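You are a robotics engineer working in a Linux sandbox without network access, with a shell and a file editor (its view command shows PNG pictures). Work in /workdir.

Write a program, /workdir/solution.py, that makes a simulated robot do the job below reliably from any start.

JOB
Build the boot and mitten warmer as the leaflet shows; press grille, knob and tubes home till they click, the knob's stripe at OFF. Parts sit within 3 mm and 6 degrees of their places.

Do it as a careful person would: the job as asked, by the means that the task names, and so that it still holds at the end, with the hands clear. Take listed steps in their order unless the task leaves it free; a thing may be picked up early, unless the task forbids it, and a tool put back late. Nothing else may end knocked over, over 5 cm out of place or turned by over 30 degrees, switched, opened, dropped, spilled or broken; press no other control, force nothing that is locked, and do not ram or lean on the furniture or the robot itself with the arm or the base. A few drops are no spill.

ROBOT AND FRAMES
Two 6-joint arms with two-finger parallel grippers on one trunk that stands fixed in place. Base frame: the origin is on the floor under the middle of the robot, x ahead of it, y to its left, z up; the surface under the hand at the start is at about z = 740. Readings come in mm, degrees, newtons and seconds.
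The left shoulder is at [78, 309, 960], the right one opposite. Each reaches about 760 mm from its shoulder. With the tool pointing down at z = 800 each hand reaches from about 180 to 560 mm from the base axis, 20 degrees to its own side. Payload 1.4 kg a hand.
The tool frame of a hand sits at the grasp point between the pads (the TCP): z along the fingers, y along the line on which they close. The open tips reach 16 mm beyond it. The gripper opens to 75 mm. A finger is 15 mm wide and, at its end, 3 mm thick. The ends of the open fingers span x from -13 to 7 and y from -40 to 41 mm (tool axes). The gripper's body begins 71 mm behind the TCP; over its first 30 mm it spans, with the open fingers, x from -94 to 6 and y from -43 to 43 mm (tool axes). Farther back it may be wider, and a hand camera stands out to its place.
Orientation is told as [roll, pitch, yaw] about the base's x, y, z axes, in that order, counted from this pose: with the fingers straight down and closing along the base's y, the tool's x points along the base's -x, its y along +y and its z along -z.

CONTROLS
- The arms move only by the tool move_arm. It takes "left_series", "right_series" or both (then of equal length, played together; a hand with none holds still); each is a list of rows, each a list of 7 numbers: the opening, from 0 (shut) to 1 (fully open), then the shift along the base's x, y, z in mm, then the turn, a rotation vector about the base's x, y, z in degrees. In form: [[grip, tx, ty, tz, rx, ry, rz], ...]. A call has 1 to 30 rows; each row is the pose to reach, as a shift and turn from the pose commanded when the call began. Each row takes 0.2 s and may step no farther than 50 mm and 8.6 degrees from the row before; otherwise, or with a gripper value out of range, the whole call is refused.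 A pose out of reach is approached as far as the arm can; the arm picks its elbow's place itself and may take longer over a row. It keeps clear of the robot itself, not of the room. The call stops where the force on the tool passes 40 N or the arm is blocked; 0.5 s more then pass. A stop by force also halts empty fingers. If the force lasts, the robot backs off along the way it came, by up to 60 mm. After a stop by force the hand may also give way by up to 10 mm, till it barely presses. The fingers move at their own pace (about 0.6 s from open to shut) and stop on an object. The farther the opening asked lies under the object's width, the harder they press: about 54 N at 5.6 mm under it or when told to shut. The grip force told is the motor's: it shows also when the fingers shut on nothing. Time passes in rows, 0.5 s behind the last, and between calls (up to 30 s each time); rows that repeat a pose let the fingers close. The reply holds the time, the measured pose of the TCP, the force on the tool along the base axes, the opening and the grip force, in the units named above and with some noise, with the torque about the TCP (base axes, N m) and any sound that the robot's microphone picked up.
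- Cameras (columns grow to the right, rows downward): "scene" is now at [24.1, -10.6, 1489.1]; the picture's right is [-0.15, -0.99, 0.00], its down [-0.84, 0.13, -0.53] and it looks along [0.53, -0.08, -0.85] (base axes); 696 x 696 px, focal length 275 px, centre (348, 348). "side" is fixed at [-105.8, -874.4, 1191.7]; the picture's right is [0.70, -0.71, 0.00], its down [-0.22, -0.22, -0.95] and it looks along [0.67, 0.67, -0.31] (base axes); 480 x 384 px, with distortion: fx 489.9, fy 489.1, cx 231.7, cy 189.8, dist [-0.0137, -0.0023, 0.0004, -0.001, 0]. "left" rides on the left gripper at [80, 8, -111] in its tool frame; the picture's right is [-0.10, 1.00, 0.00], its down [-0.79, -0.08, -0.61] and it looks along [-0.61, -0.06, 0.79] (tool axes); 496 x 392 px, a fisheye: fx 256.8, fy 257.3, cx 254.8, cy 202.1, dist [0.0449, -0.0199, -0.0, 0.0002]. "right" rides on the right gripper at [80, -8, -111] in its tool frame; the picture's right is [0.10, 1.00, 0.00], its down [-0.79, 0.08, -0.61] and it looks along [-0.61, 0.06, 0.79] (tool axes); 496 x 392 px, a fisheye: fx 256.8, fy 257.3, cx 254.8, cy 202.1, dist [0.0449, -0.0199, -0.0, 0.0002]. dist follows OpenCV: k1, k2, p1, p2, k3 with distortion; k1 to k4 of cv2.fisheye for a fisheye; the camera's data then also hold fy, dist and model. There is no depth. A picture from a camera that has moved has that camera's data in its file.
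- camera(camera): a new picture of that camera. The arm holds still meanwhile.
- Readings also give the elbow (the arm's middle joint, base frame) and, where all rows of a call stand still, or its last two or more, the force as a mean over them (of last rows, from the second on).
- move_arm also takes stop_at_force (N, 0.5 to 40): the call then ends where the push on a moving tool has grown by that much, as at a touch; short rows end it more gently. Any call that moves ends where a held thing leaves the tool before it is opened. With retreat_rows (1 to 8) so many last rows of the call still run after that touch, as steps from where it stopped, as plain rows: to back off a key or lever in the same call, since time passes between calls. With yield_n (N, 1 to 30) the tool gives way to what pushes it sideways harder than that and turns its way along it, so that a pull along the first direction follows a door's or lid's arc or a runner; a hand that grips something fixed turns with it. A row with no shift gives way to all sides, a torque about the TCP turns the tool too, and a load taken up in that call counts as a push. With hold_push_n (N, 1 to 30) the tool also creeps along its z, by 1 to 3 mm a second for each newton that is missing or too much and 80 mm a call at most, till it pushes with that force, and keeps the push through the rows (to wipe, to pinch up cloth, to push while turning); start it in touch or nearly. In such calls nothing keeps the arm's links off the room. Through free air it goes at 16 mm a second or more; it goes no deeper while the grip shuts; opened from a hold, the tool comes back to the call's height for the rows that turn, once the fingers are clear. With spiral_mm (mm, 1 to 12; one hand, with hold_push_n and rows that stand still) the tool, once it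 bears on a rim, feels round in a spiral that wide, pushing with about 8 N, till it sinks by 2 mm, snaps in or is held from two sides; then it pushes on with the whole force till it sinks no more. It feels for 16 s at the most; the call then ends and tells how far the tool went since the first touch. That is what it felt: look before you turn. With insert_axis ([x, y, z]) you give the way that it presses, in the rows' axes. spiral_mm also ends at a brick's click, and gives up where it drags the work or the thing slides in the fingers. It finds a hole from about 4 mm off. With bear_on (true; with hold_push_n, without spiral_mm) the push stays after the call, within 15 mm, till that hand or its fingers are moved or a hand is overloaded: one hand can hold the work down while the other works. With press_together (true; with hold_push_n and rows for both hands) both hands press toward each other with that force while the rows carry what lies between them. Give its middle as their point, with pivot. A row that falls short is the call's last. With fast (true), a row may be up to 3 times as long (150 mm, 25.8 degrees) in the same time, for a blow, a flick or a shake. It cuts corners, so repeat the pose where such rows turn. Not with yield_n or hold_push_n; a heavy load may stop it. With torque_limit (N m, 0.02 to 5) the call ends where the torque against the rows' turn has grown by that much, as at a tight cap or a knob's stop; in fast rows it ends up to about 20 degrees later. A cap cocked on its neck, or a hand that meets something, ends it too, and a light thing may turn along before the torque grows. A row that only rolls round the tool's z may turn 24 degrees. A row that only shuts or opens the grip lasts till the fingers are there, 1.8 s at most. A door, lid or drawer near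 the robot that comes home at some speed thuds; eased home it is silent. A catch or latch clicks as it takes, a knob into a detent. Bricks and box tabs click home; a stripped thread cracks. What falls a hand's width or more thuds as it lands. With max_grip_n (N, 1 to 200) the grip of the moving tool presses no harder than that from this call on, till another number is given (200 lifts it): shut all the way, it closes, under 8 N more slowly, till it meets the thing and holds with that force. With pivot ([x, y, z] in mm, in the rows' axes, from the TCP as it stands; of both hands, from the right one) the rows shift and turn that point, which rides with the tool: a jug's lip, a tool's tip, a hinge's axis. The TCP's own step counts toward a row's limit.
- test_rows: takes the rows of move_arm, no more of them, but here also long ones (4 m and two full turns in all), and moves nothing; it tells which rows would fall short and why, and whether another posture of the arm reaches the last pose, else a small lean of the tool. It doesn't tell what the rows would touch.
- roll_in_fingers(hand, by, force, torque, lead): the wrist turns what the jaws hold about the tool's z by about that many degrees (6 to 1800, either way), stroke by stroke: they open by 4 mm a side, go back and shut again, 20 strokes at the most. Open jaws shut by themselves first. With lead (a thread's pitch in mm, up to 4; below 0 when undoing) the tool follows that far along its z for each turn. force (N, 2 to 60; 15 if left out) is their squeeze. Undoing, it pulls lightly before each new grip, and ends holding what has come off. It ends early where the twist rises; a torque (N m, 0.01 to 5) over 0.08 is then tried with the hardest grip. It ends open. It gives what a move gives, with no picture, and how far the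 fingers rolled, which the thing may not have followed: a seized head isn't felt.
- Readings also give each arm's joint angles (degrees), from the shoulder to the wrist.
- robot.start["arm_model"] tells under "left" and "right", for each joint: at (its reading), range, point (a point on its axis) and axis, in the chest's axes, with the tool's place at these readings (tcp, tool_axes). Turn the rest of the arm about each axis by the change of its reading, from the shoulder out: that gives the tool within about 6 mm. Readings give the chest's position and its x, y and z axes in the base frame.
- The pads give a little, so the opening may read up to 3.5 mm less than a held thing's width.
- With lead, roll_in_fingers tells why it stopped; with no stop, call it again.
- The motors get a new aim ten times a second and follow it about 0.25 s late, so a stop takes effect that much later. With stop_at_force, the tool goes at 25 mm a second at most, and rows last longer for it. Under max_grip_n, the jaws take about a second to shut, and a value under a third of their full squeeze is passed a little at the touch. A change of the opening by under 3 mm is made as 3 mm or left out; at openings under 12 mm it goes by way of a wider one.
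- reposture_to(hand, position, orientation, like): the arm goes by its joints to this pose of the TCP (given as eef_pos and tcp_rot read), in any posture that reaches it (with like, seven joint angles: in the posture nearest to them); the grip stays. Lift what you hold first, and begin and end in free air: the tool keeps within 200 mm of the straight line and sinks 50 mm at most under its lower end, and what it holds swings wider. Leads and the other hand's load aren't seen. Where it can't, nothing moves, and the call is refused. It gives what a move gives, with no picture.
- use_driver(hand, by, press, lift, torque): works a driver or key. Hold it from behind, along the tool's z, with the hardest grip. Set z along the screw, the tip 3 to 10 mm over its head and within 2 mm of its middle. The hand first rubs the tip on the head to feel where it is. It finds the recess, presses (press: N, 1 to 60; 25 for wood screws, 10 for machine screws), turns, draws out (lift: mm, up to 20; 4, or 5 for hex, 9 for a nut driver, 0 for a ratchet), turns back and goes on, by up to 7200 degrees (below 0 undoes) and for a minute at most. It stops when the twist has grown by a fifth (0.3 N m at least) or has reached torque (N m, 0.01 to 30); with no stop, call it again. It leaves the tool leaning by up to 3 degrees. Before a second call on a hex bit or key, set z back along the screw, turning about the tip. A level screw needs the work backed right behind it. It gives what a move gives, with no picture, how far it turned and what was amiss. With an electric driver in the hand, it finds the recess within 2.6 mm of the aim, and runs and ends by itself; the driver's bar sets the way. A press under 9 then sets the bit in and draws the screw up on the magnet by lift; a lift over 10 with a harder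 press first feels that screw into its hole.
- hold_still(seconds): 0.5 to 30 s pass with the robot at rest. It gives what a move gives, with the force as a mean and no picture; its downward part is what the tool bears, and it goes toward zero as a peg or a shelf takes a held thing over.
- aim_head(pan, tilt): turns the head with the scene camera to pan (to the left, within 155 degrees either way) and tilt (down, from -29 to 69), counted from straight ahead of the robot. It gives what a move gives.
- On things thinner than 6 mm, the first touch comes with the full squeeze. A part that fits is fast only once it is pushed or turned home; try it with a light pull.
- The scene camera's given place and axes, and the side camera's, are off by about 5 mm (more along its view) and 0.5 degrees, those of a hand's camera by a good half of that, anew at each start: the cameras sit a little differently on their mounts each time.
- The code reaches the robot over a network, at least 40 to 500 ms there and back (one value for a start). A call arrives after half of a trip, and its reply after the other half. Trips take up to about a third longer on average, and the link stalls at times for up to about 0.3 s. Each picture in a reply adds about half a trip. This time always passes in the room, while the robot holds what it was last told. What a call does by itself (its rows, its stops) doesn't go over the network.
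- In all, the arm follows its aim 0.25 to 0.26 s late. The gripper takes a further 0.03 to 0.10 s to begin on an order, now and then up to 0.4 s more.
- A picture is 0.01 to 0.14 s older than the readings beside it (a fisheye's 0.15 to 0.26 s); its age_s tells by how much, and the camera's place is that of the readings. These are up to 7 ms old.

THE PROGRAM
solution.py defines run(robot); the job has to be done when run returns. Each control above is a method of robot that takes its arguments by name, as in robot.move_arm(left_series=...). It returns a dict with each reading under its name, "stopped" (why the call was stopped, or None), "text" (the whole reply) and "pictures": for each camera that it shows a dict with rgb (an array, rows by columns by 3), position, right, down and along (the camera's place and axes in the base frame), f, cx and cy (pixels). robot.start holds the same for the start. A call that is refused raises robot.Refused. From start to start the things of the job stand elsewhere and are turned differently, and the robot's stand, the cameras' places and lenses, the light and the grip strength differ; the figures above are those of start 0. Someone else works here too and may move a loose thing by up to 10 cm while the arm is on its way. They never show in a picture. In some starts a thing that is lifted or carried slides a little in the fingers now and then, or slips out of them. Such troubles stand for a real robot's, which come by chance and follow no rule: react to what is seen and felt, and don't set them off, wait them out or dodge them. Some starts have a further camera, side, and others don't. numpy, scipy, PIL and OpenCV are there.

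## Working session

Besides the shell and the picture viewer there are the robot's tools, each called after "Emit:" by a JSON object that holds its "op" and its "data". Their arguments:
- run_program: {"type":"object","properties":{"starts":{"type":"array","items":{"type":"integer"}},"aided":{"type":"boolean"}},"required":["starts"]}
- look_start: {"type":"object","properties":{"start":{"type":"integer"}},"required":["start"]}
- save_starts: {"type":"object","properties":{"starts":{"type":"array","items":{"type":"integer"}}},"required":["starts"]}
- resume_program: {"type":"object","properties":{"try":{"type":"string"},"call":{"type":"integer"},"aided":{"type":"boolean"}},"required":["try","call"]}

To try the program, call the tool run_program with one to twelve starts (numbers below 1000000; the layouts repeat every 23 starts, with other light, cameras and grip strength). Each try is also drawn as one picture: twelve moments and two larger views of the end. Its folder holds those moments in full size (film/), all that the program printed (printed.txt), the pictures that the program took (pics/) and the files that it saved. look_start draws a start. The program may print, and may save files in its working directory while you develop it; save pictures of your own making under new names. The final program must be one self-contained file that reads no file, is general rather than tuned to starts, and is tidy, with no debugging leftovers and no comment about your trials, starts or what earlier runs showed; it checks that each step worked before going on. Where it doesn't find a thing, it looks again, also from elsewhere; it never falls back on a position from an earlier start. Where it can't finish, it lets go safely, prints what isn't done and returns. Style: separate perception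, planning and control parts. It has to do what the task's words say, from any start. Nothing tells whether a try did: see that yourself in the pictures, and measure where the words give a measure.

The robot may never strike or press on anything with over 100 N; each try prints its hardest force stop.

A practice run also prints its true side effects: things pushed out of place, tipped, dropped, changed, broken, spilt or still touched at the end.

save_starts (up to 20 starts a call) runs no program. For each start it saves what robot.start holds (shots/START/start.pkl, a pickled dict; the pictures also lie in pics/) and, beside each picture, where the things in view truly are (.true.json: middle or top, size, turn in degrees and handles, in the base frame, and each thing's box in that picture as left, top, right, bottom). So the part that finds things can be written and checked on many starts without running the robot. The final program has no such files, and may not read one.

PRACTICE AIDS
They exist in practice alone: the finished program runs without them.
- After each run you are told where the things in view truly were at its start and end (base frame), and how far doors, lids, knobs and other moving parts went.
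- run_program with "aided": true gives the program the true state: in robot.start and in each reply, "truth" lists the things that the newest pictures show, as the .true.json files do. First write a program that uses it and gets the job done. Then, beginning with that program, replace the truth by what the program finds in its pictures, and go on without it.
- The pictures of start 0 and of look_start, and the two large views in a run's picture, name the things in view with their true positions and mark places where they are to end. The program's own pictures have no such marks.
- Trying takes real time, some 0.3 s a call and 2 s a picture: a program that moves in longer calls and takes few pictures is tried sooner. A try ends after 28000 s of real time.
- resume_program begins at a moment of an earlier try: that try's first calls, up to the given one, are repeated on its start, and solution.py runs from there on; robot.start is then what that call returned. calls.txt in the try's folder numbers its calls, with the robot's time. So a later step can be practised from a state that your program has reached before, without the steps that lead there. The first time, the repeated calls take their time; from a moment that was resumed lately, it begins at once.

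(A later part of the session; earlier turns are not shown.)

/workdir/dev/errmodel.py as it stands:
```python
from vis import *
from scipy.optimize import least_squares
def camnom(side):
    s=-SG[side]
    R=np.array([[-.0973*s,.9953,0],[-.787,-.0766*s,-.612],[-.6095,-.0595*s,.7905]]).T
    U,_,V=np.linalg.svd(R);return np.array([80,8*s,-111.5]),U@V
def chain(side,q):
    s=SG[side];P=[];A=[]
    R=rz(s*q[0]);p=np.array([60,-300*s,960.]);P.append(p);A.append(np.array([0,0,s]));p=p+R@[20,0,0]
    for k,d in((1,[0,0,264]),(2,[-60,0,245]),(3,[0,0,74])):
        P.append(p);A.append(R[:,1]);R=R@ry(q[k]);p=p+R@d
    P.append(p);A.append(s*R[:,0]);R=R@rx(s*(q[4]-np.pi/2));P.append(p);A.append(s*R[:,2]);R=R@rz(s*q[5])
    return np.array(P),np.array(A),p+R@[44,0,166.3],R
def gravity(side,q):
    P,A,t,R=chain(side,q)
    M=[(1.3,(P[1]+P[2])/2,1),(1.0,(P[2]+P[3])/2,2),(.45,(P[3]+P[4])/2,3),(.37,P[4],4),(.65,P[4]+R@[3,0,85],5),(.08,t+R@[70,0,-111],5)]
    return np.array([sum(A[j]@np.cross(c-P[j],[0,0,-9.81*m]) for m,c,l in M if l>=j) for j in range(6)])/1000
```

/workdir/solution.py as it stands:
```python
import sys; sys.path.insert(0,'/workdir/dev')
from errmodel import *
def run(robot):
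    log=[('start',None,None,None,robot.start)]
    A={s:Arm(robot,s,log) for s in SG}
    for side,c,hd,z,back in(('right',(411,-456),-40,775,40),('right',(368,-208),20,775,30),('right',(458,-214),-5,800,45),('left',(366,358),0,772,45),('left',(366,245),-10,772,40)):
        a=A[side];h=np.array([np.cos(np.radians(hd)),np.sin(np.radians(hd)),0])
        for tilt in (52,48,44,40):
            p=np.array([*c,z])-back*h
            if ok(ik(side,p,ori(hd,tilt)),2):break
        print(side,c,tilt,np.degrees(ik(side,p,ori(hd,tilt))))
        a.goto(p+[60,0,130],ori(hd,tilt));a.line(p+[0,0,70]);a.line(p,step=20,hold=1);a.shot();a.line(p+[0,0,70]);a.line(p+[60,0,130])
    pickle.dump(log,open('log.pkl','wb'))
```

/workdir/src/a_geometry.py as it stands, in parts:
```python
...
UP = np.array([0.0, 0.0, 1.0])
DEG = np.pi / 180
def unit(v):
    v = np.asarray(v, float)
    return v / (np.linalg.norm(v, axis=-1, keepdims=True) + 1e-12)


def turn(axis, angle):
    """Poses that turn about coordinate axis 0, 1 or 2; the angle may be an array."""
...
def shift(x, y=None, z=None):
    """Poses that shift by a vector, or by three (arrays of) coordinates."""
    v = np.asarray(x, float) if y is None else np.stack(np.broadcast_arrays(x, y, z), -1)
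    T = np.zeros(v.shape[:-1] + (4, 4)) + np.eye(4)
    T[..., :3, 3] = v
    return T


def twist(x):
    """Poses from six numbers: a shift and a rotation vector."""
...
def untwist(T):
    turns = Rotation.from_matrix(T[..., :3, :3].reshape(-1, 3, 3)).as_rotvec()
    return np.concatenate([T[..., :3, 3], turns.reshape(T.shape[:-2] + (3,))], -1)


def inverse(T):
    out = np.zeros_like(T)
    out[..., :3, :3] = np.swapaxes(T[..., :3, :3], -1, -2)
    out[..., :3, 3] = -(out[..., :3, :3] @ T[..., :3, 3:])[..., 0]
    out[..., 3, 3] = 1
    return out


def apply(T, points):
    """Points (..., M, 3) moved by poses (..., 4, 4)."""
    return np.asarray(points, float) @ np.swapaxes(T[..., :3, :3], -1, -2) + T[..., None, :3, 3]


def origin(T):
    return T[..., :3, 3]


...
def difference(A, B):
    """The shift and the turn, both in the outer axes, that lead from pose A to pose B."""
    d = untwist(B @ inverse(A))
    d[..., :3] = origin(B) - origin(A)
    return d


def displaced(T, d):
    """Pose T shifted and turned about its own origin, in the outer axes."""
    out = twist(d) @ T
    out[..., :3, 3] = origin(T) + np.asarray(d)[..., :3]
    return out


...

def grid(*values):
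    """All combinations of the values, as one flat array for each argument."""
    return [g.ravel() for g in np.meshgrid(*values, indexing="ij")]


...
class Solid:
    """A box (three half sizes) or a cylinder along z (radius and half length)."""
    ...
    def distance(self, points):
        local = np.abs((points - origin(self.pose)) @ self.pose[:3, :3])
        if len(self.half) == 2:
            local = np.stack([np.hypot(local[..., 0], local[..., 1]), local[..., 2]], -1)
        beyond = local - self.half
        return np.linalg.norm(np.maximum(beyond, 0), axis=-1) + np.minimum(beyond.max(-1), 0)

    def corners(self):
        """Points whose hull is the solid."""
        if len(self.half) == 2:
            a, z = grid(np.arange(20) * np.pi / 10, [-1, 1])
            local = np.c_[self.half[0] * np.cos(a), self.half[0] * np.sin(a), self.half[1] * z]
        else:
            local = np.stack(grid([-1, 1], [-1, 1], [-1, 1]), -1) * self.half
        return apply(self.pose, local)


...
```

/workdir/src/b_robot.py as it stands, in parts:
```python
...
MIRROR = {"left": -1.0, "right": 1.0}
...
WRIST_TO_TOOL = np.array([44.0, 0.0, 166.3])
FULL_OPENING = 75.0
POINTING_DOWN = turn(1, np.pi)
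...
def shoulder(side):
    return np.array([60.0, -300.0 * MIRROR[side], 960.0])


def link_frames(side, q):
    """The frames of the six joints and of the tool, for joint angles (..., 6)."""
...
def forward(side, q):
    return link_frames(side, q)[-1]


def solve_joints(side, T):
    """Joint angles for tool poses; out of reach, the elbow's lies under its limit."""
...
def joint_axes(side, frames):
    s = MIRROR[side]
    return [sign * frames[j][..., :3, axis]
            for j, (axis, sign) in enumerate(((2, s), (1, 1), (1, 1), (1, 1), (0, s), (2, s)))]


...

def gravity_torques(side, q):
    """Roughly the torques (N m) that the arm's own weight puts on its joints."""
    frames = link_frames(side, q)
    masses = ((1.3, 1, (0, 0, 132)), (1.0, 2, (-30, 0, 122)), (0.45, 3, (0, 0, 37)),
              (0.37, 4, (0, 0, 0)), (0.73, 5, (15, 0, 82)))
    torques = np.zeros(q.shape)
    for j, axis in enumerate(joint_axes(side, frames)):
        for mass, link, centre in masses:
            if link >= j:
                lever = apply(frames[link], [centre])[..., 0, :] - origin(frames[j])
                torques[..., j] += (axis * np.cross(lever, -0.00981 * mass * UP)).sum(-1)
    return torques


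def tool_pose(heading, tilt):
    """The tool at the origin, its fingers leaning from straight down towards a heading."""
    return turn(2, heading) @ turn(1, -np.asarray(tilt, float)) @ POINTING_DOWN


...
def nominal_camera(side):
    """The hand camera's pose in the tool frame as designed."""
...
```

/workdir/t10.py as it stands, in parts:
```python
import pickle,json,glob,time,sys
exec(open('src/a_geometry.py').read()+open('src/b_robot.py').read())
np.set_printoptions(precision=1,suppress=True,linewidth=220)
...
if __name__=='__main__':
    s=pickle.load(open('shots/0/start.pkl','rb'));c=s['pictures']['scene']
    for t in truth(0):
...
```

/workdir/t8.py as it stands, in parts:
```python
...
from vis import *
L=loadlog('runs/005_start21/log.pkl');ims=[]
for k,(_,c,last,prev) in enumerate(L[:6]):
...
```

View /workdir/view/a.png

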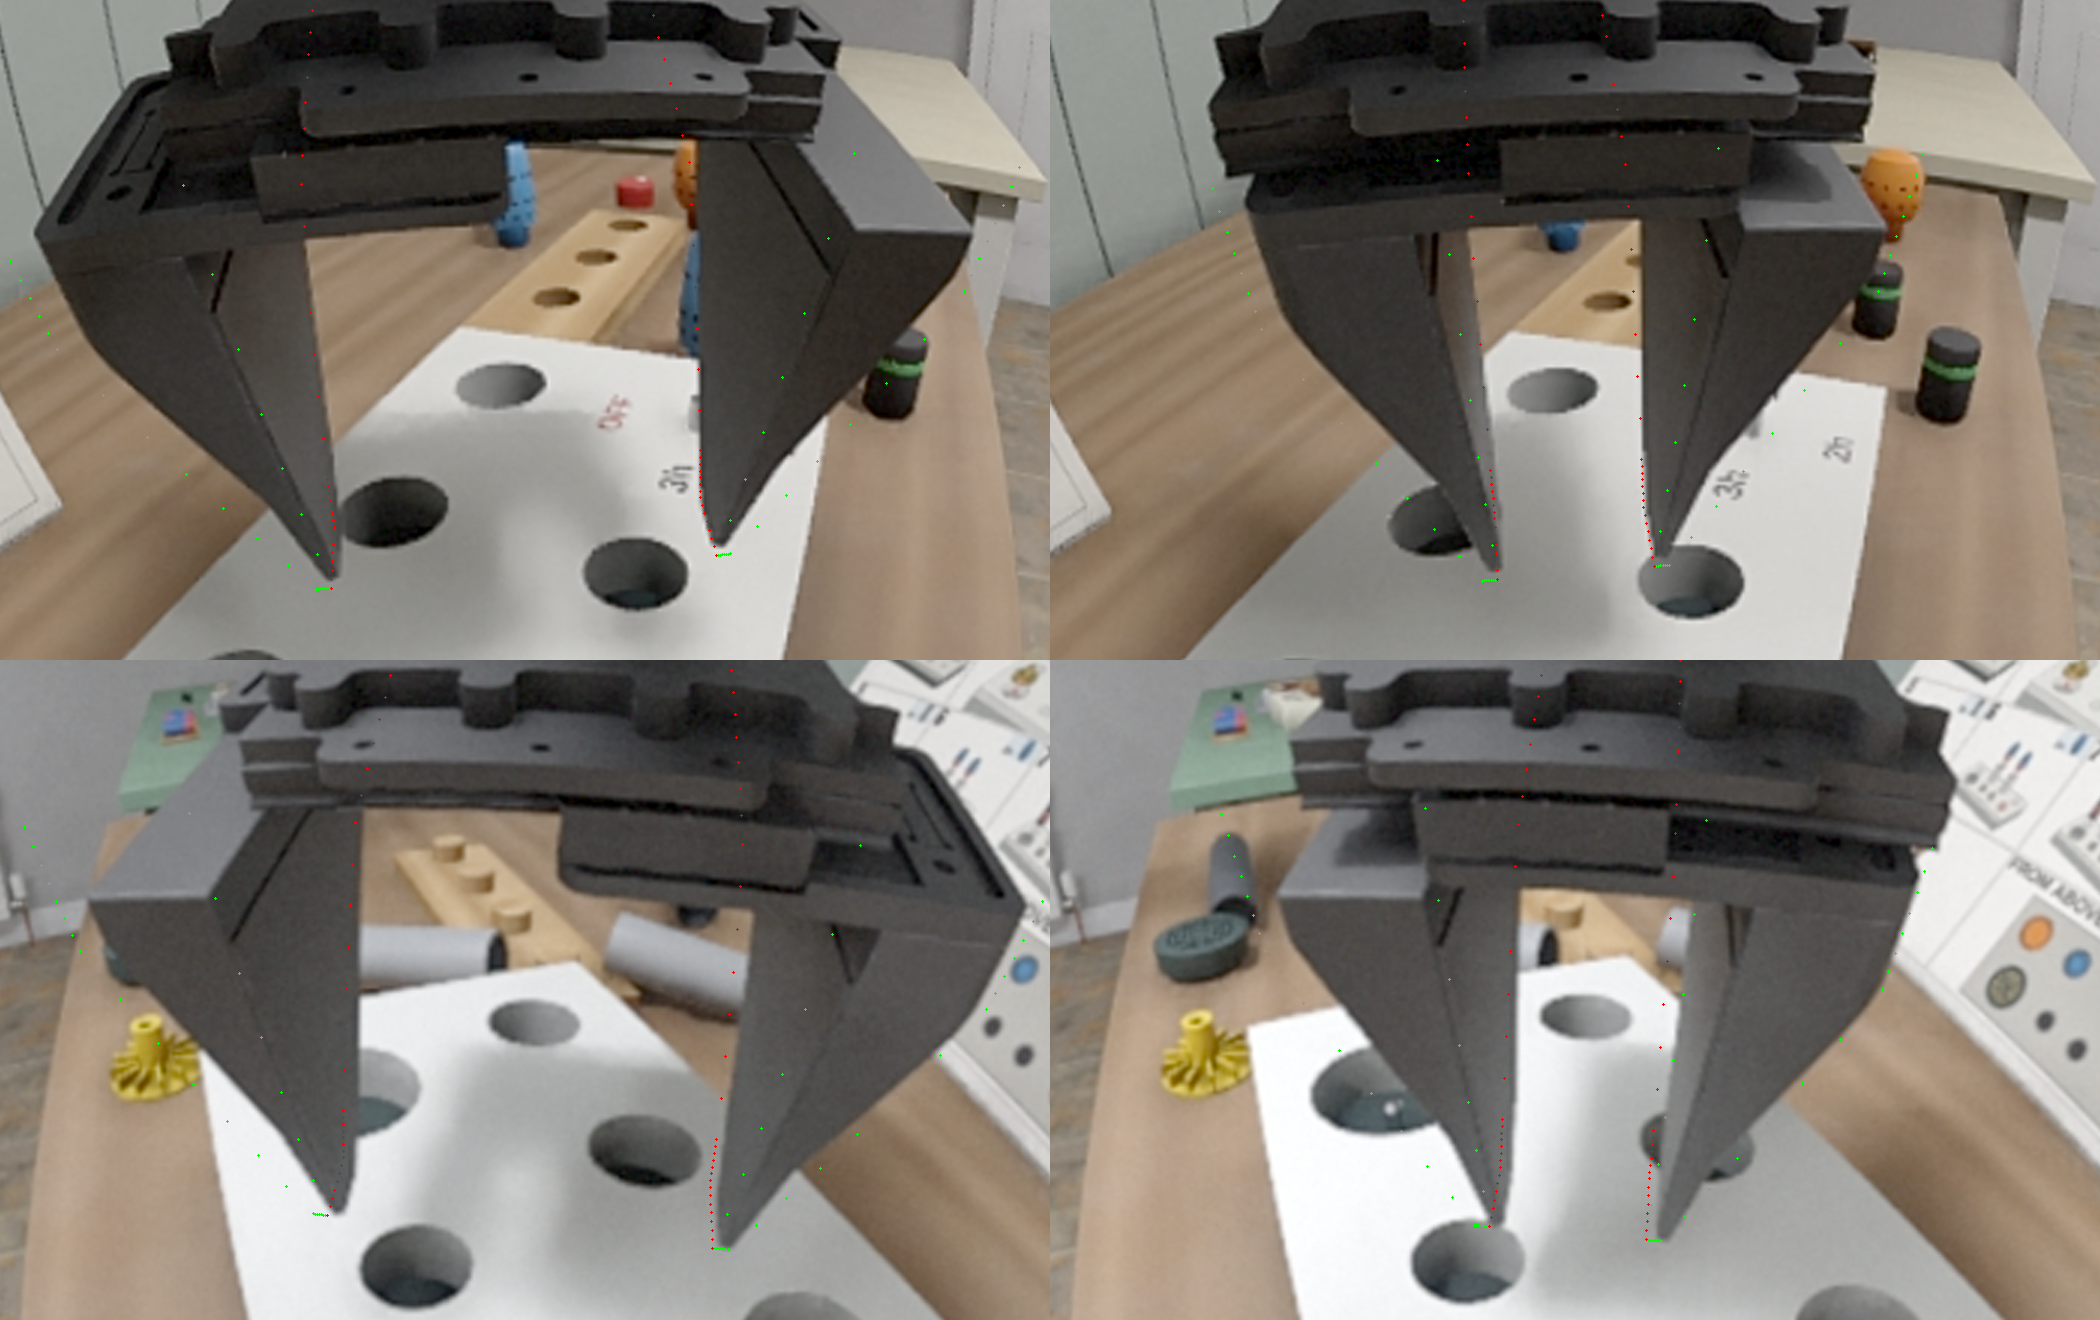

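```bash
cd /workdir
python - <<'E'
import re
s=open('src/a_geometry.py').read()
s=s.replace('''    def corners(self):
        """Points whose hull is the solid."""''','''    def hides(self, eye, points, margin):
        """Which points the solid, grown by a margin, hides from an eye."""
        start = (eye - origin(self.pose)) @ self.pose[:3, :3]
        way = (points - eye) @ self.pose[:3, :3] + 1e-9
        half = np.array(self.half) + margin
        flat = slice(0, 3) if len(half) == 3 else slice(2, 3)
        limit = half if len(half) == 3 else half[1]
        middle, span = -start[flat] / way[:, flat], limit / np.abs(way[:, flat])
        enters, leaves = (middle - span).max(1), (middle + span).min(1)
        if len(half) == 2:
            square = (way[:, :2] ** 2).sum(1)
            middle = -(way[:, :2] @ start[:2]) / square
            depth = middle ** 2 - (start[:2] @ start[:2] - half[0] ** 2) / square
            span = np.sign(depth) * np.sqrt(np.abs(depth))
            enters, leaves = np.maximum(enters, middle - span), np.minimum(leaves, middle + span)
        return np.maximum(enters, 0) < np.minimum(leaves, 1)

    def corners(self):
        """Points whose hull is the solid."""''')
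s=s.replace('''def grid(*values):''','''def variances(mm, degrees):
    """The covariance of a pose from deviations of its shift and turn (one or three each)."""
    return np.diag(np.r_[np.ones(3) * mm, np.ones(3) * degrees * DEG] ** 2)


def grid(*values):''')
open('src/a_geometry.py','w').write(s)
s=open('src/b_robot.py').read()
a=s.index('def gravity_torques');b=s.index('def tool_pose')
s=s[:a]+'''def gravity_torques(side, q):
    """Roughly the torques (N m) that the arm's own weight puts on its joints."""
    frames = link_frames(side, q)
    axes = joint_axes(side, frames)
    torques, weight, moment = np.zeros(q.shape), 0, 0
    for j, (mass, centre) in reversed(list(enumerate(LINK_MASSES, 1))):
        weight += 9.81 * mass
        moment = moment + 9.81 * mass * apply(frames[j], [centre])[..., 0, :]
        lever = (moment - weight * origin(frames[j])) / 1000
        torques[..., j] = axes[j][..., 1] * lever[..., 0] - axes[j][..., 0] * lever[..., 1]
    return torques


'''+s[b:]
s=s.replace('''FULL_OPENING =''','''LINK_MASSES = ((1.3, (0, 0, 132)), (1.0, (-30, 0, 122)), (0.45, (0, 0, 37)), (0.37, (0, 0, 0)),
               (0.73, (15, 0, 82)))                          # kg, and where it is centred
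FULL_OPENING =''')
open('src/b_robot.py','w').write(s)
E
cat > src/c_kit.py <<'E'


# ======================================================================================
# Model of the kit
# ======================================================================================

TABLE_HEIGHT = 740.0
TABLE = Solid(shift(700, 0, TABLE_HEIGHT - 100), (900, 1200, 100))
WORK_AREA = np.array([[215.0, -690.0], [860.0, 640.0]])       # where things are looked for


class Shape:
    """A body made of convex pieces, each given by points whose hull it is."""

    def __init__(self, colour, hulls):
        self.colour, self.hulls = colour, hulls

    def outline(self, pose, eye, count=120):
        """Points on the outline as an eye sees it, and its direction there, anticlockwise."""
        along = unit(origin(pose) - eye)
        across = unit(np.cross(along, [0.01, 1, 0.02]))
        axes = np.array([across, np.cross(across, along), along]).T

        def flatten(points):
            local = (points - eye) @ axes
            return local[:, :2] / np.maximum(local[:, 2:], 1)

        loops = []
        for hull in self.hulls:
            points = apply(pose, hull)
            order = cv2.convexHull(np.float32(1000 * flatten(points)), returnPoints=False)[:, 0]
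            loops.append(points[np.r_[order, order[0]]])
        flats = [flatten(loop) for loop in loops]
        lengths = [np.r_[0, np.cumsum(np.linalg.norm(np.diff(f, axis=0), axis=1))] for f in flats]
        step = max(length[-1] for length in lengths) / count
        points, directions = [], []
        for loop, length in zip(loops, lengths):
            at = np.interp(np.arange(step / 2, length[-1], step), length, np.arange(len(loop)))
            k = at.astype(int)
            way = loop[k + 1] - loop[k]
            spots = loop[k] + (at - k)[:, None] * way
            outside = np.ones(len(k), bool)
            for other, flat in zip(loops, flats):
                if other is not loop:
                    normals = unit(np.diff(flat, axis=0)[:, ::-1] * [1, -1])
                    beyond = ((flatten(spots)[:, None] - flat[:-1]) * normals).sum(-1).max(1)
                    outside &= beyond > step / 4
            points.append(spots[outside])
            directions.append(unit(way[outside]))
        return np.concatenate(points), np.concatenate(directions)


class Block(Shape):
    """A box that stands on the table, with its origin in the middle of its top."""

    def __init__(self, colour, size, clutter=0.0):
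        self.half, self.clutter = np.array(size) / 2, clutter
        self.top = TABLE_HEIGHT + size[2]
        super().__init__(colour, [Solid(shift(0, 0, -self.half[2]), self.half).corners()])

    def solids(self, pose):
        """The box, and a bar for the pegs or other clutter along its top."""
        box = Solid(pose @ shift(0, 0, -self.half[2]), self.half)
        bar = Solid(pose, (self.half[0] - 22, 13, self.clutter))
        return [box, bar] if self.clutter else [box]

    def stances(self):
        return shift(0, 0, self.top) @ turn(2, np.arange(0, 180, 5) * DEG)


class Plate(Block):
    """A block that is known by the outline of its top and of the holes (x, y, radius) in it."""

    def __init__(self, colour, size, holes):
        super().__init__(colour, size)
        corners = np.array([(1, -1, 0), (1, 1, 0), (-1, 1, 0), (-1, -1, 0)]) * self.half
        points, directions = [], []
        for a, b in zip(corners, np.roll(corners, -1, 0)):
            points.append(np.linspace(a, b, int(np.linalg.norm(b - a) / 5))[1:-1])
            directions.append(np.tile(unit(b - a), (len(points[-1]), 1)))
        angles = np.arange(0, 360, 9) * DEG
        spokes = np.c_[np.cos(angles), np.sin(angles), 0 * angles]
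        for x, y, radius in holes:
            points.append([x, y, 0] + radius * spokes)
            directions.append(np.cross(spokes, UP))
        self.points, self.directions = np.concatenate(points), np.concatenate(directions)

    def outline(self, pose, eye, count=120):
        every = 1 if count > 100 else 4
        return apply(pose, self.points[::every]), self.directions[::every] @ pose[:3, :3].T

    def stances(self):
        return shift(0, 0, self.top) @ turn(2, np.arange(0, 360, 4) * DEG)


class Kind(Shape):
    """A turned part, its origin halfway up its axis.

    Each profile lists (radius, height) of a convex piece; `holds` are the heights at which
    the pads may take it, and `width` is its diameter there.
    """

    def __init__(self, name, colour, profiles, width, holds):
        self.name, self.width = name, width
        self.length = max(z for profile in profiles for _, z in profile)
        self.radius = max(r for profile in profiles for r, _ in profile)
        self.holds = np.array(holds) - self.length / 2
        self.profiles = [np.array(profile, float) - [0, self.length / 2] for profile in profiles]
        angles = np.arange(48) * np.pi / 24
        spokes = np.c_[np.cos(angles), np.sin(angles), 0 * angles]
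        super().__init__(colour, [np.concatenate([r * spokes + z * UP for r, z in profile])
                                  for profile in self.profiles])

    def solids(self, pose):
        return [Solid(pose @ shift(0, 0, (p[0, 1] + p[-1, 1]) / 2),
                      (p[:, 0].max(), (p[-1, 1] - p[0, 1]) / 2)) for p in self.profiles]

    def standing(self, height=TABLE_HEIGHT):
        return shift(0, 0, height + self.length / 2)

    def lying(self, headings, height=TABLE_HEIGHT):
        return shift(0, 0, height + self.radius) @ turn(2, headings) @ turn(1, np.pi / 2)


IMPELLER = Kind("impeller", "yellow", [[(22, 0), (22, 4), (9, 11)], [(6.5, 8), (6.5, 26)]],
                13, [20, 23])
GRILLE = Kind("grille", "teal", [[(24.5, 0), (24.5, 7)], [(28, 6), (28, 21)]], 56, [13, 16, 18.5])
KNOB = Kind("knob", "red", [[(16, 0), (16, 19)]], 32, [11, 14, 16.5])
CARTRIDGE = Kind("cartridge", "dark", [[(12.7, 0), (12.7, 40)]], 25.4, [31, 34, 37])
SHORT_TUBE = Kind("short tube", "grey", [[(16, 0), (16, 90)]], 32, [50, 60, 70, 80])
LONG_TUBE = Kind("long tube", "dark", [[(16, 0), (16, 135)]], 32, [70, 85, 100, 113, 125])
MITTEN = Kind("mitten nozzle", "blue",
              [[(12, 0), (12, 18)], [(16.5, 17), (16.5, 30), (13, 68), (9, 75), (3, 78)]],
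              33, [28, 36, 44])
BOOT = Kind("boot nozzle", "orange",
            [[(12, 0), (12, 18)], [(17, 17), (22.5, 27), (22, 52), (16, 68)]], 45, [34, 40, 46])
TUBES = (SHORT_TUBE, LONG_TUBE)

WELL, SHAFT = (-95.8, -34.15), (108.0, -34.2)
CARTRIDGE_HOLES = [(-20.2, -34.15), (36.25, -34.15)]
MIDDLE_SOCKETS = [(-37.3, 38.35), (37.3, 38.35)]
OUTER_SOCKETS = [(-111.8, 38.35), (111.8, 38.35)]
BASE = Plate("white", (300, 148.8, 52),
             [(*WELL, 25.0)] + [(*hole, 13.5) for hole in CARTRIDGE_HOLES]
             + [(*hole, 16.4) for hole in MIDDLE_SOCKETS + OUTER_SOCKETS])
TUBE_BOARD = Block("pine", (250, 70, 12), clutter=14)
NOZZLE_RACK = Block("pine", (250, 70, 18))
E
cat > src/d_calibration.py <<'E'


# ======================================================================================
# Calibration: where arms, cameras and base truly are
# ======================================================================================

def spread(mm, degrees):
    return np.sqrt(np.diag(variances(mm, degrees)))


class Calibration:
    """A Kalman filter for the errors of both arms and of the cameras, and for the base's pose.

    The world is the frame in which the table is level and the base stood where the head
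    camera first saw it.  Methods that take a state `x` also take a stack of states.
    """

    ARM_ERRORS = {
        "mount": spread(9, 1.3),
        "offset": np.full(6, 2.0) * DEG,
        "sag": np.array([0, 0.05, 0.08, 0.15, 0.15, 0.15]) * DEG,         # per N m
        "play": np.array([0.1, 0.02, 0.02, 0.05, 0.05, 0.05]) * DEG,
        "tool": spread(1.5, 0.3),
        "camera": spread(2.5, 0.35),
        "wander": spread(0.5, 0.12),               # what is left over, and changes with posture
    }
    USUAL_SAG = np.array([0, 0.04, 0.1, 0.2, 0.2, 0]) * DEG
    USUAL_PLAY = np.array([-0.13, 0, 0, 0, 0, 0]) * DEG

    def __init__(self):
        blocks = {(side, name): size for side in MIRROR for name, size in self.ARM_ERRORS.items()}
        blocks.update(scene=spread(6, 0.6), base=spread(0, 0))
        self.at = {key: slice(6 * k, 6 * k + 6) for k, key in enumerate(blocks)}
        self.x = np.zeros(6 * len(blocks))
        self.P = np.diag(np.concatenate(list(blocks.values())) ** 2)
        self.first_base = np.eye(4)
        self.last_posture = {side: np.zeros(6) for side in MIRROR}

    def error(self, key, x=None):
        return (self.x if x is None else x)[..., self.at[key]]

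    def base(self, x=None):
        return displaced(self.first_base, self.error("base", x))

    def joint_errors(self, side, q, play, x=None):
        return (self.error((side, "offset"), x)
                + (self.error((side, "sag"), x) + self.USUAL_SAG) * gravity_torques(side, q)
                + (self.error((side, "play"), x) + self.USUAL_PLAY) * play)

    def ends(self, side, x=None):
        """The corrections that come before and after the arm's nominal chain."""
        centre = shift(shoulder(side))
        return (centre @ twist(self.error((side, "mount"), x)) @ inverse(centre),
                twist(self.error((side, "tool"), x) + self.error((side, "wander"), x)))

    def tool(self, side, q, play=0, x=None):
        """The true pose of the tool for joint readings."""
        before, after = self.ends(side, x)
        return before @ forward(side, q + self.joint_errors(side, q, play, x)) @ after

    def joints(self, side, T, play=0):
        """The joint readings at which the tool truly has a pose."""
        before, after = self.ends(side)
        q = solve_joints(side, inverse(before) @ T @ inverse(after))
        return q - self.joint_errors(side, q, play)

    def link_balls(self, side, q):
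        centres, radii = link_balls(side, q + self.joint_errors(side, q, 0))
        return apply(self.ends(side)[0], centres), radii

    def hand_camera(self, side, q, play, x=None):
        mount = nominal_camera(side) @ twist(self.error((side, "camera"), x))
        return self.tool(side, q, play, x) @ mount

    def scene_camera(self, told, x=None):
        return told @ twist(self.error("scene", x))

    def doubt_base(self, mm, degrees):
        """Allows for the base having slid on the table."""
        self.P[self.at["base"], self.at["base"]] += variances((mm, mm, 0), np.array([0, 0, degrees]))

    def move_base(self, pose):
        """Takes the base to have been put down near a new pose."""
        self.first_base = pose
        self.x[self.at["base"]] = 0
        self.P[self.at["base"], :] = self.P[:, self.at["base"]] = 0

    def note_posture(self, side, q):
        """Forgets as much of the arm's wandering error as it has moved since the last picture."""
        kept = np.exp(-np.abs(q - self.last_posture[side]).max() / (20 * DEG))
        self.last_posture[side] = q
        at = self.at[side, "wander"]
        self.x[at] *= kept
        self.P[at, :] *= kept
        self.P[:, at] *= kept
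        self.P[at, at] += (1 - kept ** 2) * np.diag(self.ARM_ERRORS["wander"] ** 2)

    def linearise(self, appears, x):
        """A predicted pose at state x, and how it changes with the state."""
        poses = appears(np.vstack([x, x + 1e-4 * np.eye(len(x))]))
        return poses[0], difference(poses[0], poses[1:]).T / 1e-4

    def uncertainty(self, appears):
        H = self.linearise(appears, self.x)[1]
        return H @ self.P @ H.T

    def observe(self, appears, seen, covariance):
        """Takes in a seen pose, which the function `appears` predicts from the state."""
        x = self.x
        for _ in range(3):
            expected, H = self.linearise(appears, x)
            gain = self.P @ H.T @ np.linalg.inv(H @ self.P @ H.T + covariance)
            x = self.x + gain @ (difference(expected, seen) + H @ (x - self.x))
        kept = np.eye(len(x)) - gain @ H
        self.x, self.P = x, kept @ self.P @ kept.T + gain @ covariance @ gain.T
E
cat > src/e_vision.py <<'E'


# ======================================================================================
# Perception: what one picture shows
# ======================================================================================

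class View:
    """A picture with the pose of its camera; `hidden` marks where it shows nothing of use."""

    def __init__(self, picture, pose):
        self.pose = pose
        self.rgb = cv2.GaussianBlur(np.float32(picture["rgb"]), (0, 0), 0.6)
        self.focal = np.array([picture["f"], picture.get("fy", picture["f"])], float)
        self.centre = np.array([picture["cx"], picture["cy"]], float)
        self.fisheye = picture["dist"] if picture.get("model") == "fisheye" else None
        self.hidden = np.ones(self.rgb.shape[:2], np.float32)
        self.hidden[3:-3, 3:-3] = 0
        if self.fisheye is not None:
            rows, columns = np.indices(self.hidden.shape)
            self.hidden[np.hypot(columns - self.centre[0], rows - self.centre[1]) > 268] = 1
        self.likeness = {}

    @property
    def eye(self):
        return origin(self.pose)

    def pixels(self, points):
        local = (points - self.eye) @ self.pose[:3, :3]
        if self.fisheye is None:
            return self.centre + self.focal * local[..., :2] / np.maximum(local[..., 2:], 1)
        off_axis = np.hypot(local[..., 0], local[..., 1]) + 1e-9
        angle = np.minimum(np.arctan2(off_axis, local[..., 2]), 1.5)
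        bent = angle * np.polyval([*self.fisheye[::-1], 1], angle ** 2)
        return self.centre + self.focal * local[..., :2] * (bent / off_axis)[..., None]

    def sample(self, image, pixels):
        flat = np.float32(np.clip(pixels, -9, 2000)).reshape(-1, 2)
        padded = np.resize(flat, (len(flat) // 1000 + 1, 1000, 2))
        values = cv2.remap(image, padded, None, cv2.INTER_LINEAR, borderMode=cv2.BORDER_REPLICATE)
        return values.reshape(-1, *image.shape[2:])[:len(flat)].reshape(
            pixels.shape[:-1] + image.shape[2:])

    def pixel_size(self, point):
        """How many mm a pixel spans at a point."""
        return np.linalg.norm(point - self.eye) / self.focal[0]

    def cover(self, image, points, grown=2):
        """Marks the hull of some points in an image."""
        hull = cv2.convexHull(np.int32(np.round(np.clip(self.pixels(points), -3000, 3000))))
        cv2.fillConvexPoly(image, hull, 1)
        cv2.polylines(image, [hull], True, 1, 2 * grown + 1)

    def hide_balls(self, centres, radii):
        ahead = (centres - self.eye) @ self.pose[:3, 2]
        for pixel, depth, radius in zip(self.pixels(centres), ahead, radii):
            if depth > radius:
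                size = int(self.focal[0] * radius / depth) + 2
                cv2.circle(self.hidden, tuple(int(v) for v in pixel), size, 1, -1)

    def sees(self, points, solids=(), margin=2.0):
        seen = self.sample(self.hidden, self.pixels(points)) < 0.01
        for solid in solids:
            outside = solid.distance(points) > margin
            seen &= ~np.where(outside, solid.hides(self.eye, points, margin),
                              solid.hides(self.eye, points, -1.5))
        return seen


def filled(corners):
    """Corner points together with points on all the lines between them."""
    corners = np.array(corners, float)
    return np.linspace(corners[:, None], corners[None, :], 6).reshape(-1, 3)


class Fingers:
    """The fingers at some opening, as the camera on their hand sees them."""

    BACK_EDGE = np.array([(-13, 0.0, 8), (-45, 0.0, -30)])          # y counts out from the pad
    OUTER_EDGE = np.array([(7, 2.0, 13), (7, 9.0, -10), (7, 22.0, -42)])
    CORNERS = [(7, 0, 16), (-7, 0, 16), (-13, 0, 8), (-50, 0, -36), (-94, 0, -58), (7, 0, -71),
               (7, 2, 16), (7, 23, -45), (7, 24, -66), (-94, 24, -66)]

    def __init__(self, opening):
        self.opening = opening

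    def placed(self, points, sign):
        return (np.array(points, float) + [0, self.opening / 2, 0]) * [1, sign, 1]

    def outline(self, pose, eye, count=None):
        points, directions = [], []
        for sign, (edge, sense) in itertools.product((-1, 1), ((self.BACK_EDGE, -1),
                                                               (self.OUTER_EDGE, 1))):
            line = apply(pose, self.placed(edge, sign))
            for a, b in zip(line, line[1:]):
                points.append(np.linspace(a, b, 22)[1:-1])
                directions.append(np.tile(sense * sign * unit(b - a), (20, 1)))
        return np.concatenate(points), np.concatenate(directions)

    def hide(self, view, tool):
        wide = max(self.opening / 2 + 24, 47)
        hulls = [self.placed(self.CORNERS, -1), self.placed(self.CORNERS, 1),
                 np.stack(grid([-94, 7], [-wide, wide], [-84, -62]), -1),
                 np.stack(grid([-75, -8], [-36, 36], [-190, -84]), -1)]
        for hull in hulls:
            view.cover(view.hidden, apply(tool, filled(hull)))


def find_edges(view, pixels, normals, reach, contrast):
    """The offsets along their normals of edges near some pixels, and which of them are clear.

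    `contrast` is the step in colour from outside to inside; with None it is read off there.
    """
    steps = np.arange(-reach - 1.5, reach + 1.6, 0.5)
    colours = view.sample(view.rgb, pixels[:, None] + steps[:, None] * normals[:, None])
    if contrast is None:
        contrast = (colours[:, :2].mean(1) - colours[:, -2:].mean(1))[:, None]
    slopes = ((colours[:, :-2] - colours[:, 2:]) * unit(contrast)).sum(-1)
    steps = steps[1:-1]
    best = (slopes * np.exp(-0.5 * (steps / reach) ** 2))[:, 2:-2].argmax(1) + 2
    before, peak, after = (slopes[np.arange(len(best)), best + k] for k in (-2, 0, 2))
    offsets = steps[best] + np.clip((before - after) / (2 * (before - 2 * peak + after) - 1e-6), -1, 1)
    free = view.sample(view.hidden, pixels + offsets[:, None] * normals) < 0.01
    return offsets, (peak > 6) & (peak >= np.maximum(before, after)) & free


@dataclass
class Fit:
    pose: np.ndarray
    covariance: np.ndarray
    support: float          # the share of the visible outline that lies on an edge
    visible: float          # the share of the outline that is in view


def fit_pose(views, shape, start, prior, solids=(), reaches=(6, 4, 2, 2), contrast=None,
             expected=None):
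    """Fits a shape's outline to the edges in some views.

    `prior` is the covariance of its pose about the expected one, by default about the start.
    """
    pose, expected = start, start if expected is None else expected
    trust = np.linalg.inv(prior + variances(1e-3, 1e-4))
    for reach in reaches:
        slopes, offsets, total, shown = [], [], 0, 0
        for view in views:
            points, directions = shape.outline(pose, view.eye)
            seen = view.sees(points, solids)
            total, shown = total + len(seen), shown + seen.sum()
            points, directions = points[seen], directions[seen]
            pixels = view.pixels(points)
            normals = unit(view.pixels(points + 0.1 * directions) - pixels)[:, ::-1] * [-1, 1]
            offset, clear = find_edges(view, pixels, normals, reach, contrast)
            moved = view.pixels(points[:, None] + 0.1 * np.eye(3)) - pixels[:, None]
            slope = (moved * normals[:, None]).sum(-1) / 0.1
            slopes.append(np.c_[slope, np.cross(points - origin(pose), slope)][clear])
            offsets.append(offset[clear])
        slopes, offsets = np.concatenate(slopes), np.concatenate(offsets)
        step, pull = np.zeros(6), trust @ difference(pose, expected)
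        for scale in reach * np.array([1, 0.5, 0.3, 0.2, 0.2]):
            weights = 1 / (1 + ((offsets - slopes @ step) / scale) ** 2) / 0.7 ** 2
            information = slopes.T @ (weights[:, None] * slopes) + trust
            step = np.linalg.solve(information, slopes.T @ (weights * offsets) + pull)
        pose = displaced(pose, step)
    support = (np.abs(offsets - slopes @ step) < 0.9).sum() / max(shown, 1)
    return Fit(pose, np.linalg.inv(information), support, shown / total)
E
cat > build.py <<'E'
import glob,sys
src=''.join(open(f).read() for f in sorted(glob.glob('/workdir/src/[a-z]_*.py')))
open('/workdir/dev/core.py','w').write(src)
if len(sys.argv)>1:
    extra='' if sys.argv[1]=='final' else open(sys.argv[1]).read()
    open('/workdir/solution.py','w').write(src+extra)
E
python build.py
cat > dev/util.py <<'E'
import sys,os,pickle,json,glob,time
sys.path.insert(0,'/workdir/dev')
from core import *
np.set_printoptions(precision=2,suppress=True,linewidth=220)
def truth(i):
    th={}
    for f in glob.glob(f'/workdir/shots/{i}/pics/*.true.json'):
        for t in json.load(open(f))['things']: th[(t['name'],tuple(t['centre']))]=t
    return list(th.values())
def tpose(t):
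    T=shift(t['centre'])@turn(2,t['yaw']*DEG)
    return T@turn(0,t["tilt"]*DEG) if t['tilt'] else T
def told(c):
    T=shift(c['position']);T[:3,:3]=Rotation.from_matrix(np.array([c['right'],c['down'],c['along']]).T).as_matrix();return T
def rq(r,side): return np.radians(np.array(r[side+'_joint angles'])[[0,1,3,4,5,6]])
def start(i): return pickle.load(open(f'/workdir/shots/{i}/start.pkl','rb'))
def oldlog(f):
    log=pickle.load(open(f,'rb'));last=None;out=[];prev=None
    for kind,side,p,R,r in log:
        if kind in('move','start'): prev=last;last=r
        else: out.append((side,r['pictures'][side],last,prev))
    return out
def canvas(view,S=2,gamma=.75):
    im=(255*(np.clip(view.rgb,0,255)/255.)**gamma).astype(np.uint8)[:,:,::-1].copy()
    return cv2.resize(im,None,fx=S,fy=S,interpolation=cv2.INTER_CUBIC)
def dots(im,view,P,col,S=2,r=0):
    for u in view.pixels(P):
        if abs(u).max()<3000: cv2.circle(im,tuple(int(v) for v in np.round((u+.5)*S-.5)),r,col,-1)
def tile(ims,cols,out):
    h=max(i.shape[0] for i in ims);w=max(i.shape[1] for i in ims)
    S=np.zeros((h*((len(ims)+cols-1)//cols),w*cols,3),np.uint8)
    for k,i in enumerate(ims): S[k//cols*h:k//cols*h+i.shape[0],k%cols*w:k%cols*w+i.shape[1]]=i
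    cv2.imwrite(out,S)
E
cat > /tmp/f.py <<'E'
import sys; sys.path.insert(0,'/workdir/dev')
from util import *
import core
from scipy.optimize import least_squares
D=[]
for side,c,last,prev in oldlog('runs/005_start21/log.pkl')[10:]:
    if last[side+'_width']>20: D.append((('21',side),side,c,last[side+'_width']))
for run in('21','8'):
  for side,c,last,prev in oldlog(f'runs/004_start{run}/log.pkl')[::4]:
    if side!='scene': D.append(((run,side),side,c,last[side+'_width']))
for i in range(23):
    s=start(i)
    for side in MIRROR: D.append(((str(i),side),side,s['pictures'][side],s[side+'_width']))
groups={}
for g,side,c,w in D: groups.setdefault(g,[]).append((View(c,nominal_camera(side)),w))
pose={g:np.eye(4) for g in groups}
prior=variances(3,.4)
for it in range(5):
    E=[];sup=[]
    for g,vs in groups.items():
        f=fit_pose([v for v,w in vs if w>70],Fingers(75),pose[g],prior,reaches=(8,5,3,2,2) if it<2 else (3,2),contrast=-np.ones(3),expected=np.eye(4));pose[g]=f.pose;sup.append(f.support)
        for v,w in vs:
            P,T=Fingers(w).outline(f.pose,v.eye);px=v.pixels(P);n=unit(v.pixels(P+.1*T)-px)[:,::-1]*[-1,1]
            o,ok=find_edges(v,px,n,4 if it<2 else 2,-np.ones(3));E.append((g,v,w,px+o[:,None]*n,n,ok))
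    G=list(groups);X0=np.array([untwist(pose[g]) for g in G])
    def setm(m):
        Fingers.BACK_EDGE=np.array([(-13,m[0],8),(-45,m[1],-30)]);Fingers.OUTER_EDGE=np.array([(m[5],m[2],13),(m[6],m[3],m[8]),(m[7],m[4],-42)])
    if it==0: m=np.array([0,0,2,9,22,7,7,7,-10.])
    def res(z):
        setm(z[:9]);X=z[9:].reshape(-1,6);T=twist(X);out=[]
        for g,v,w,e,n,ok in E: out.append((((v.pixels(Fingers(w).outline(T[G.index(g)],None)[0])-e)*n).sum(1))[ok])
        return np.concatenate(out+[(X/spread(3,.4)).ravel()*1.0,(z[5:8]-7)/5])
    from scipy.sparse import lil_matrix
    z0=np.r_[m,X0.ravel()];r0=res(z0);S=lil_matrix((len(r0),len(z0)));S[:,:9]=1;k=0
    for g,v,w,e,n,ok in E: j=G.index(g);S[k:k+ok.sum(),9+6*j:15+6*j]=1;k+=ok.sum()
    for j in range(len(z0)-9): S[k+j,9+j]=1
    o=least_squares(res,z0,jac_sparsity=S,loss='soft_l1',f_scale=.3,x_scale=np.r_[np.ones(9),np.tile(spread(1,.3),len(G))],max_nfev=25)
    m=o.x[:9];setm(m);X=o.x[9:].reshape(-1,6)
    for g,x in zip(G,X): pose[g]=twist(x)
    print(it,m,'res',np.median(abs(o.fun)),'sup',np.percentile(sup,[0,10,50]))
    for sd in MIRROR:
        Y=X[[g[1]==sd for g in G]]*[1,1,1,57.3,57.3,57.3];print(sd,Y.mean(0),Y.std(0))
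ims=[]
for g in [('21','left'),('21','right'),('3','left'),('5','right')]:
    v,w=groups[g][0];im=canvas(v);dots(im,v,Fingers(w).outline(pose[g],None)[0],(0,255,0),r=1)
    Fingers(w).hide(v,pose[g]);e=cv2.Canny(cv2.resize((v.hidden*255).astype(np.uint8),None,fx=2,fy=2),50,100)>0;im[e]=(0,0,255);ims.append(im[::-1,::-1])
tile(ims,2,'view/a.png')
E
time python /tmp/f.py
```

```text
Traceback (most recent call last):
  File "/tmp/f.py", line 10, in <module>
    if side!='scene': D.append(((run,side),side,c,last[side+'_width']))
                                                  ~~~~^^^^^^^^^^^^^^^
KeyError: 'side_width'

real	0m0.756s
user	0m0.638s
sys	0m0.187s
```

View /workdir/view/a.png

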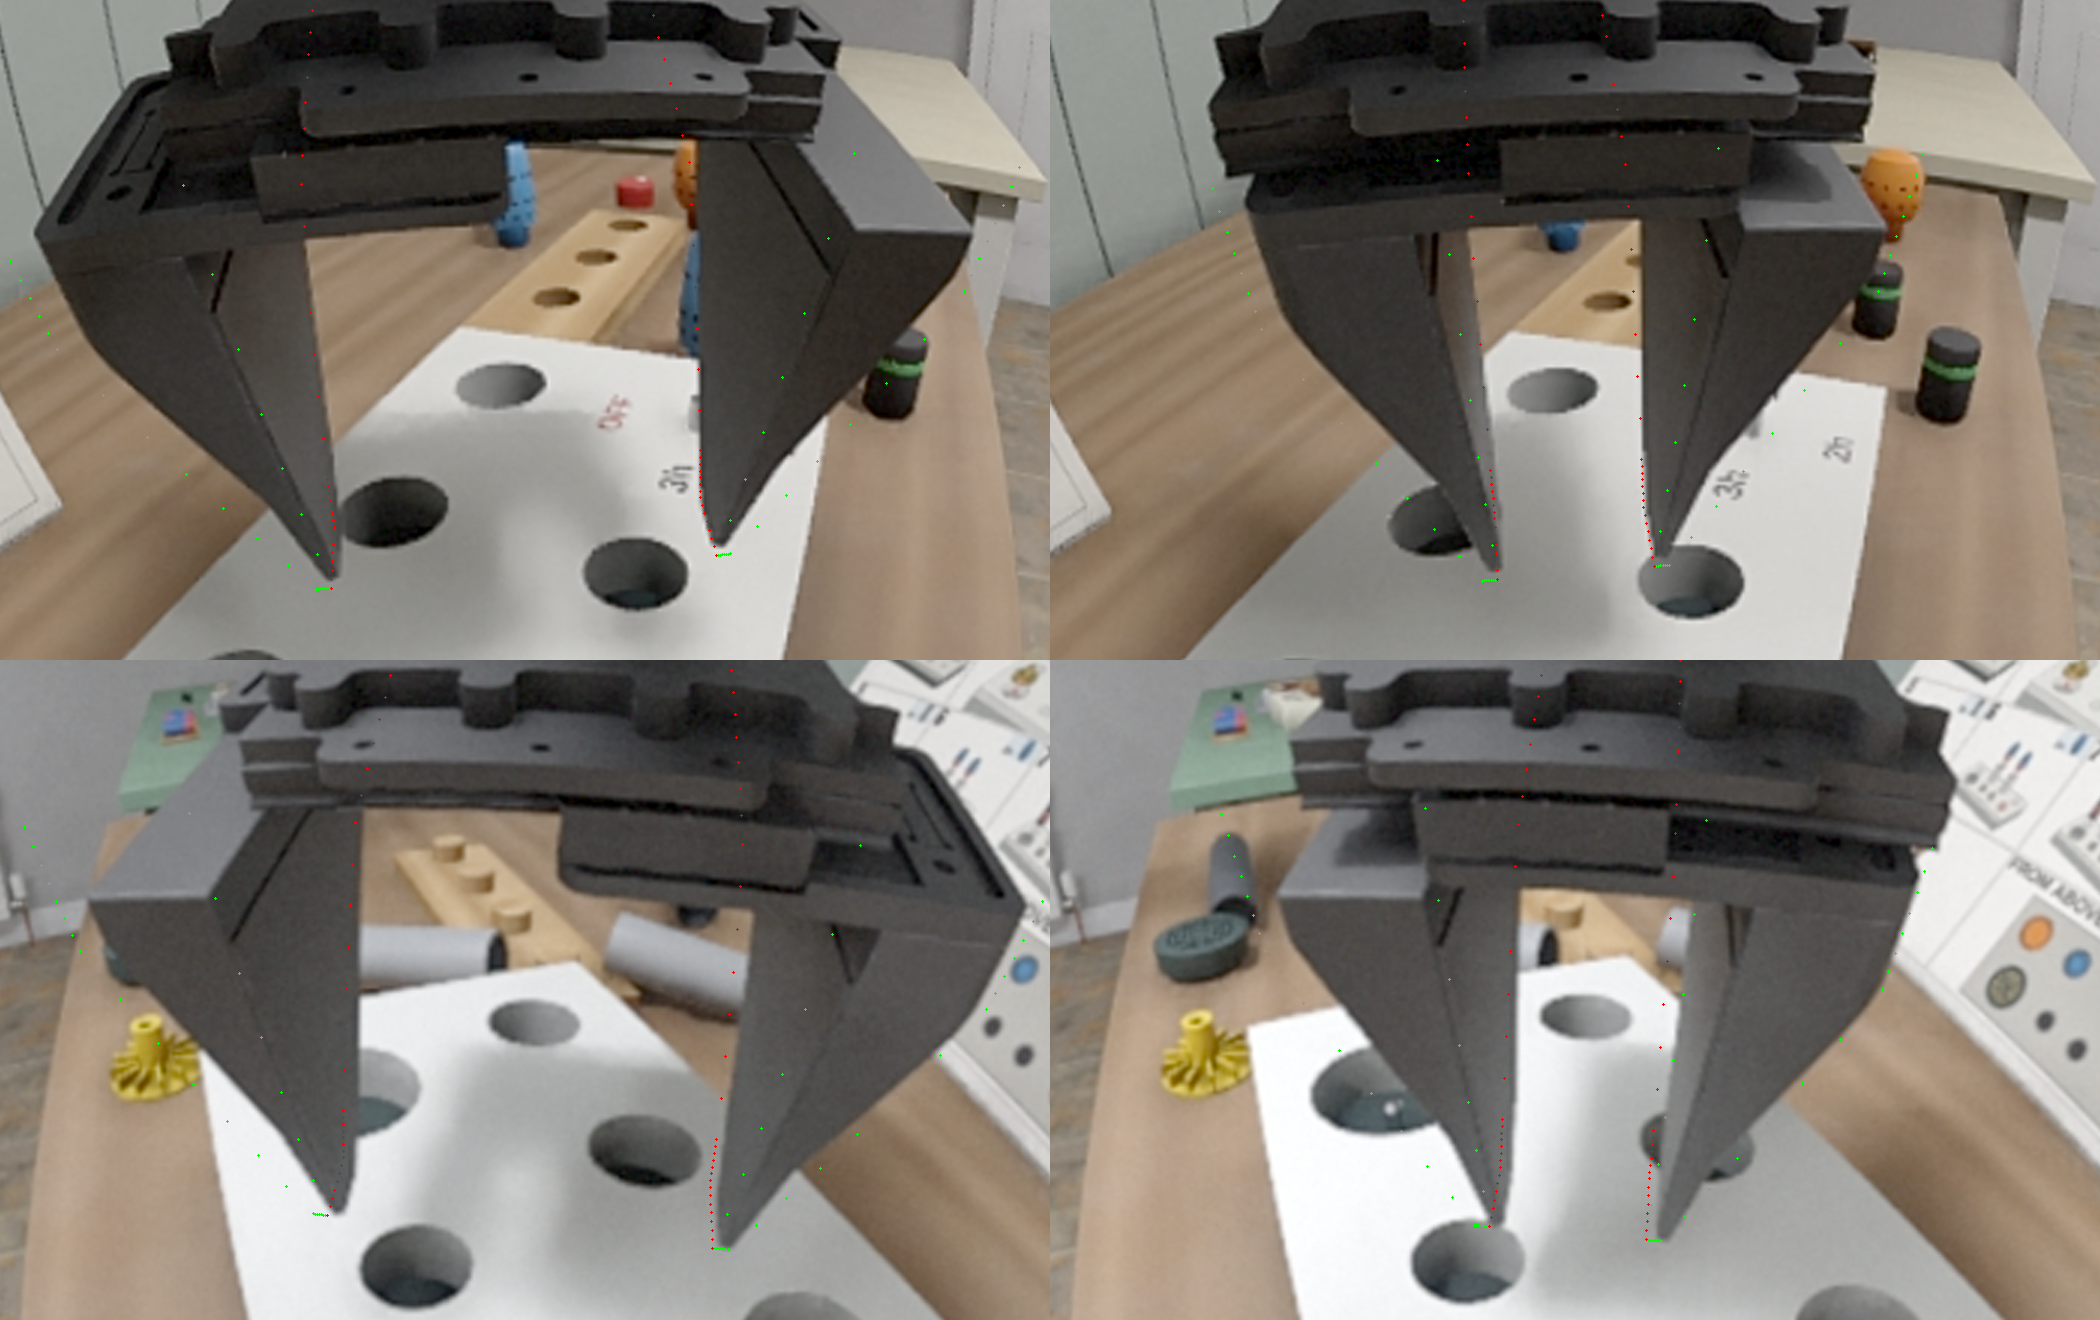

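```bash
cd /workdir; python - <<'E'
s=open('src/e_vision.py').read()
s=s.replace("((self.BACK_EDGE, -1),\n                                                               (self.OUTER_EDGE, 1))","((self.BACK_EDGE, 1),\n                                                               (self.OUTER_EDGE, -1))")
open('src/e_vision.py','w').write(s)
E
python build.py; sed -i "s/if side!='scene'/if side in MIRROR/" /tmp/f.py; time python /tmp/f.py
```

```text
0 [ 0.15  2.02  2.74  5.91 19.86  5.98  6.25  6.61 -7.6 ] res 0.1173605827674676 sup [0.58 0.63 0.7 ]
left [-0.89 -0.13  0.12  0.18  0.02 -0.01] [2.14 1.78 3.2  0.15 0.15 0.06]
right [ 0.57 -1.01 -0.6   0.01 -0.01  0.05] [2.79 1.2  3.64 0.11 0.12 0.06]
1 [  0.03   1.75   3.28   7.22  19.69   5.68   5.92   6.31 -10.76] res 0.1103065267009501 sup [0.75 0.81 0.94]
left [-0.65 -0.08  0.28  0.18  0.03  0.06] [2.14 1.8  3.2  0.18 0.13 0.16]
right [ 0.8  -0.99 -0.41  0.01 -0.02  0.06] [2.8  1.2  3.68 0.11 0.09 0.06]
2 [  0.01   1.74   3.3    7.45  19.69   5.64   5.89   6.32 -11.49] res 0.08072231384494336 sup [0.75 0.87 0.94]
left [-0.59 -0.09  0.21  0.17  0.02  0.04] [2.14 1.79 3.21 0.14 0.13 0.08]
right [ 0.85 -1.   -0.46  0.01 -0.01  0.05] [2.8  1.2  3.68 0.1  0.1  0.07]
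3 [  0.01   1.75   3.31   7.48  19.73   5.63   5.91   6.3  -11.64] res 0.079055144802904 sup [0.76 0.87 0.94]
left [-0.61 -0.09  0.22  0.17  0.01  0.03] [2.13 1.79 3.22 0.14 0.13 0.07]
right [ 0.84 -1.   -0.44  0.01 -0.01  0.06] [2.8  1.2  3.68 0.11 0.1  0.07]
4 [  0.01   1.74   3.33   7.48  19.74   5.59   5.91   6.28 -11.68] res 0.0790566032860964 sup [0.77 0.87 0.94]
left [-0.59 -0.1   0.22  0.17  0.02  0.03] [2.13 1.79 3.21 0.14 0.13 0.07]
right [ 0.86 -1.   -0.45  0.01 -0.01  0.06] [2.8  1.2  3.69 0.1  0.09 0.07]
real	0m24.016s
user	0m23.530s
sys	0m0.658s
```

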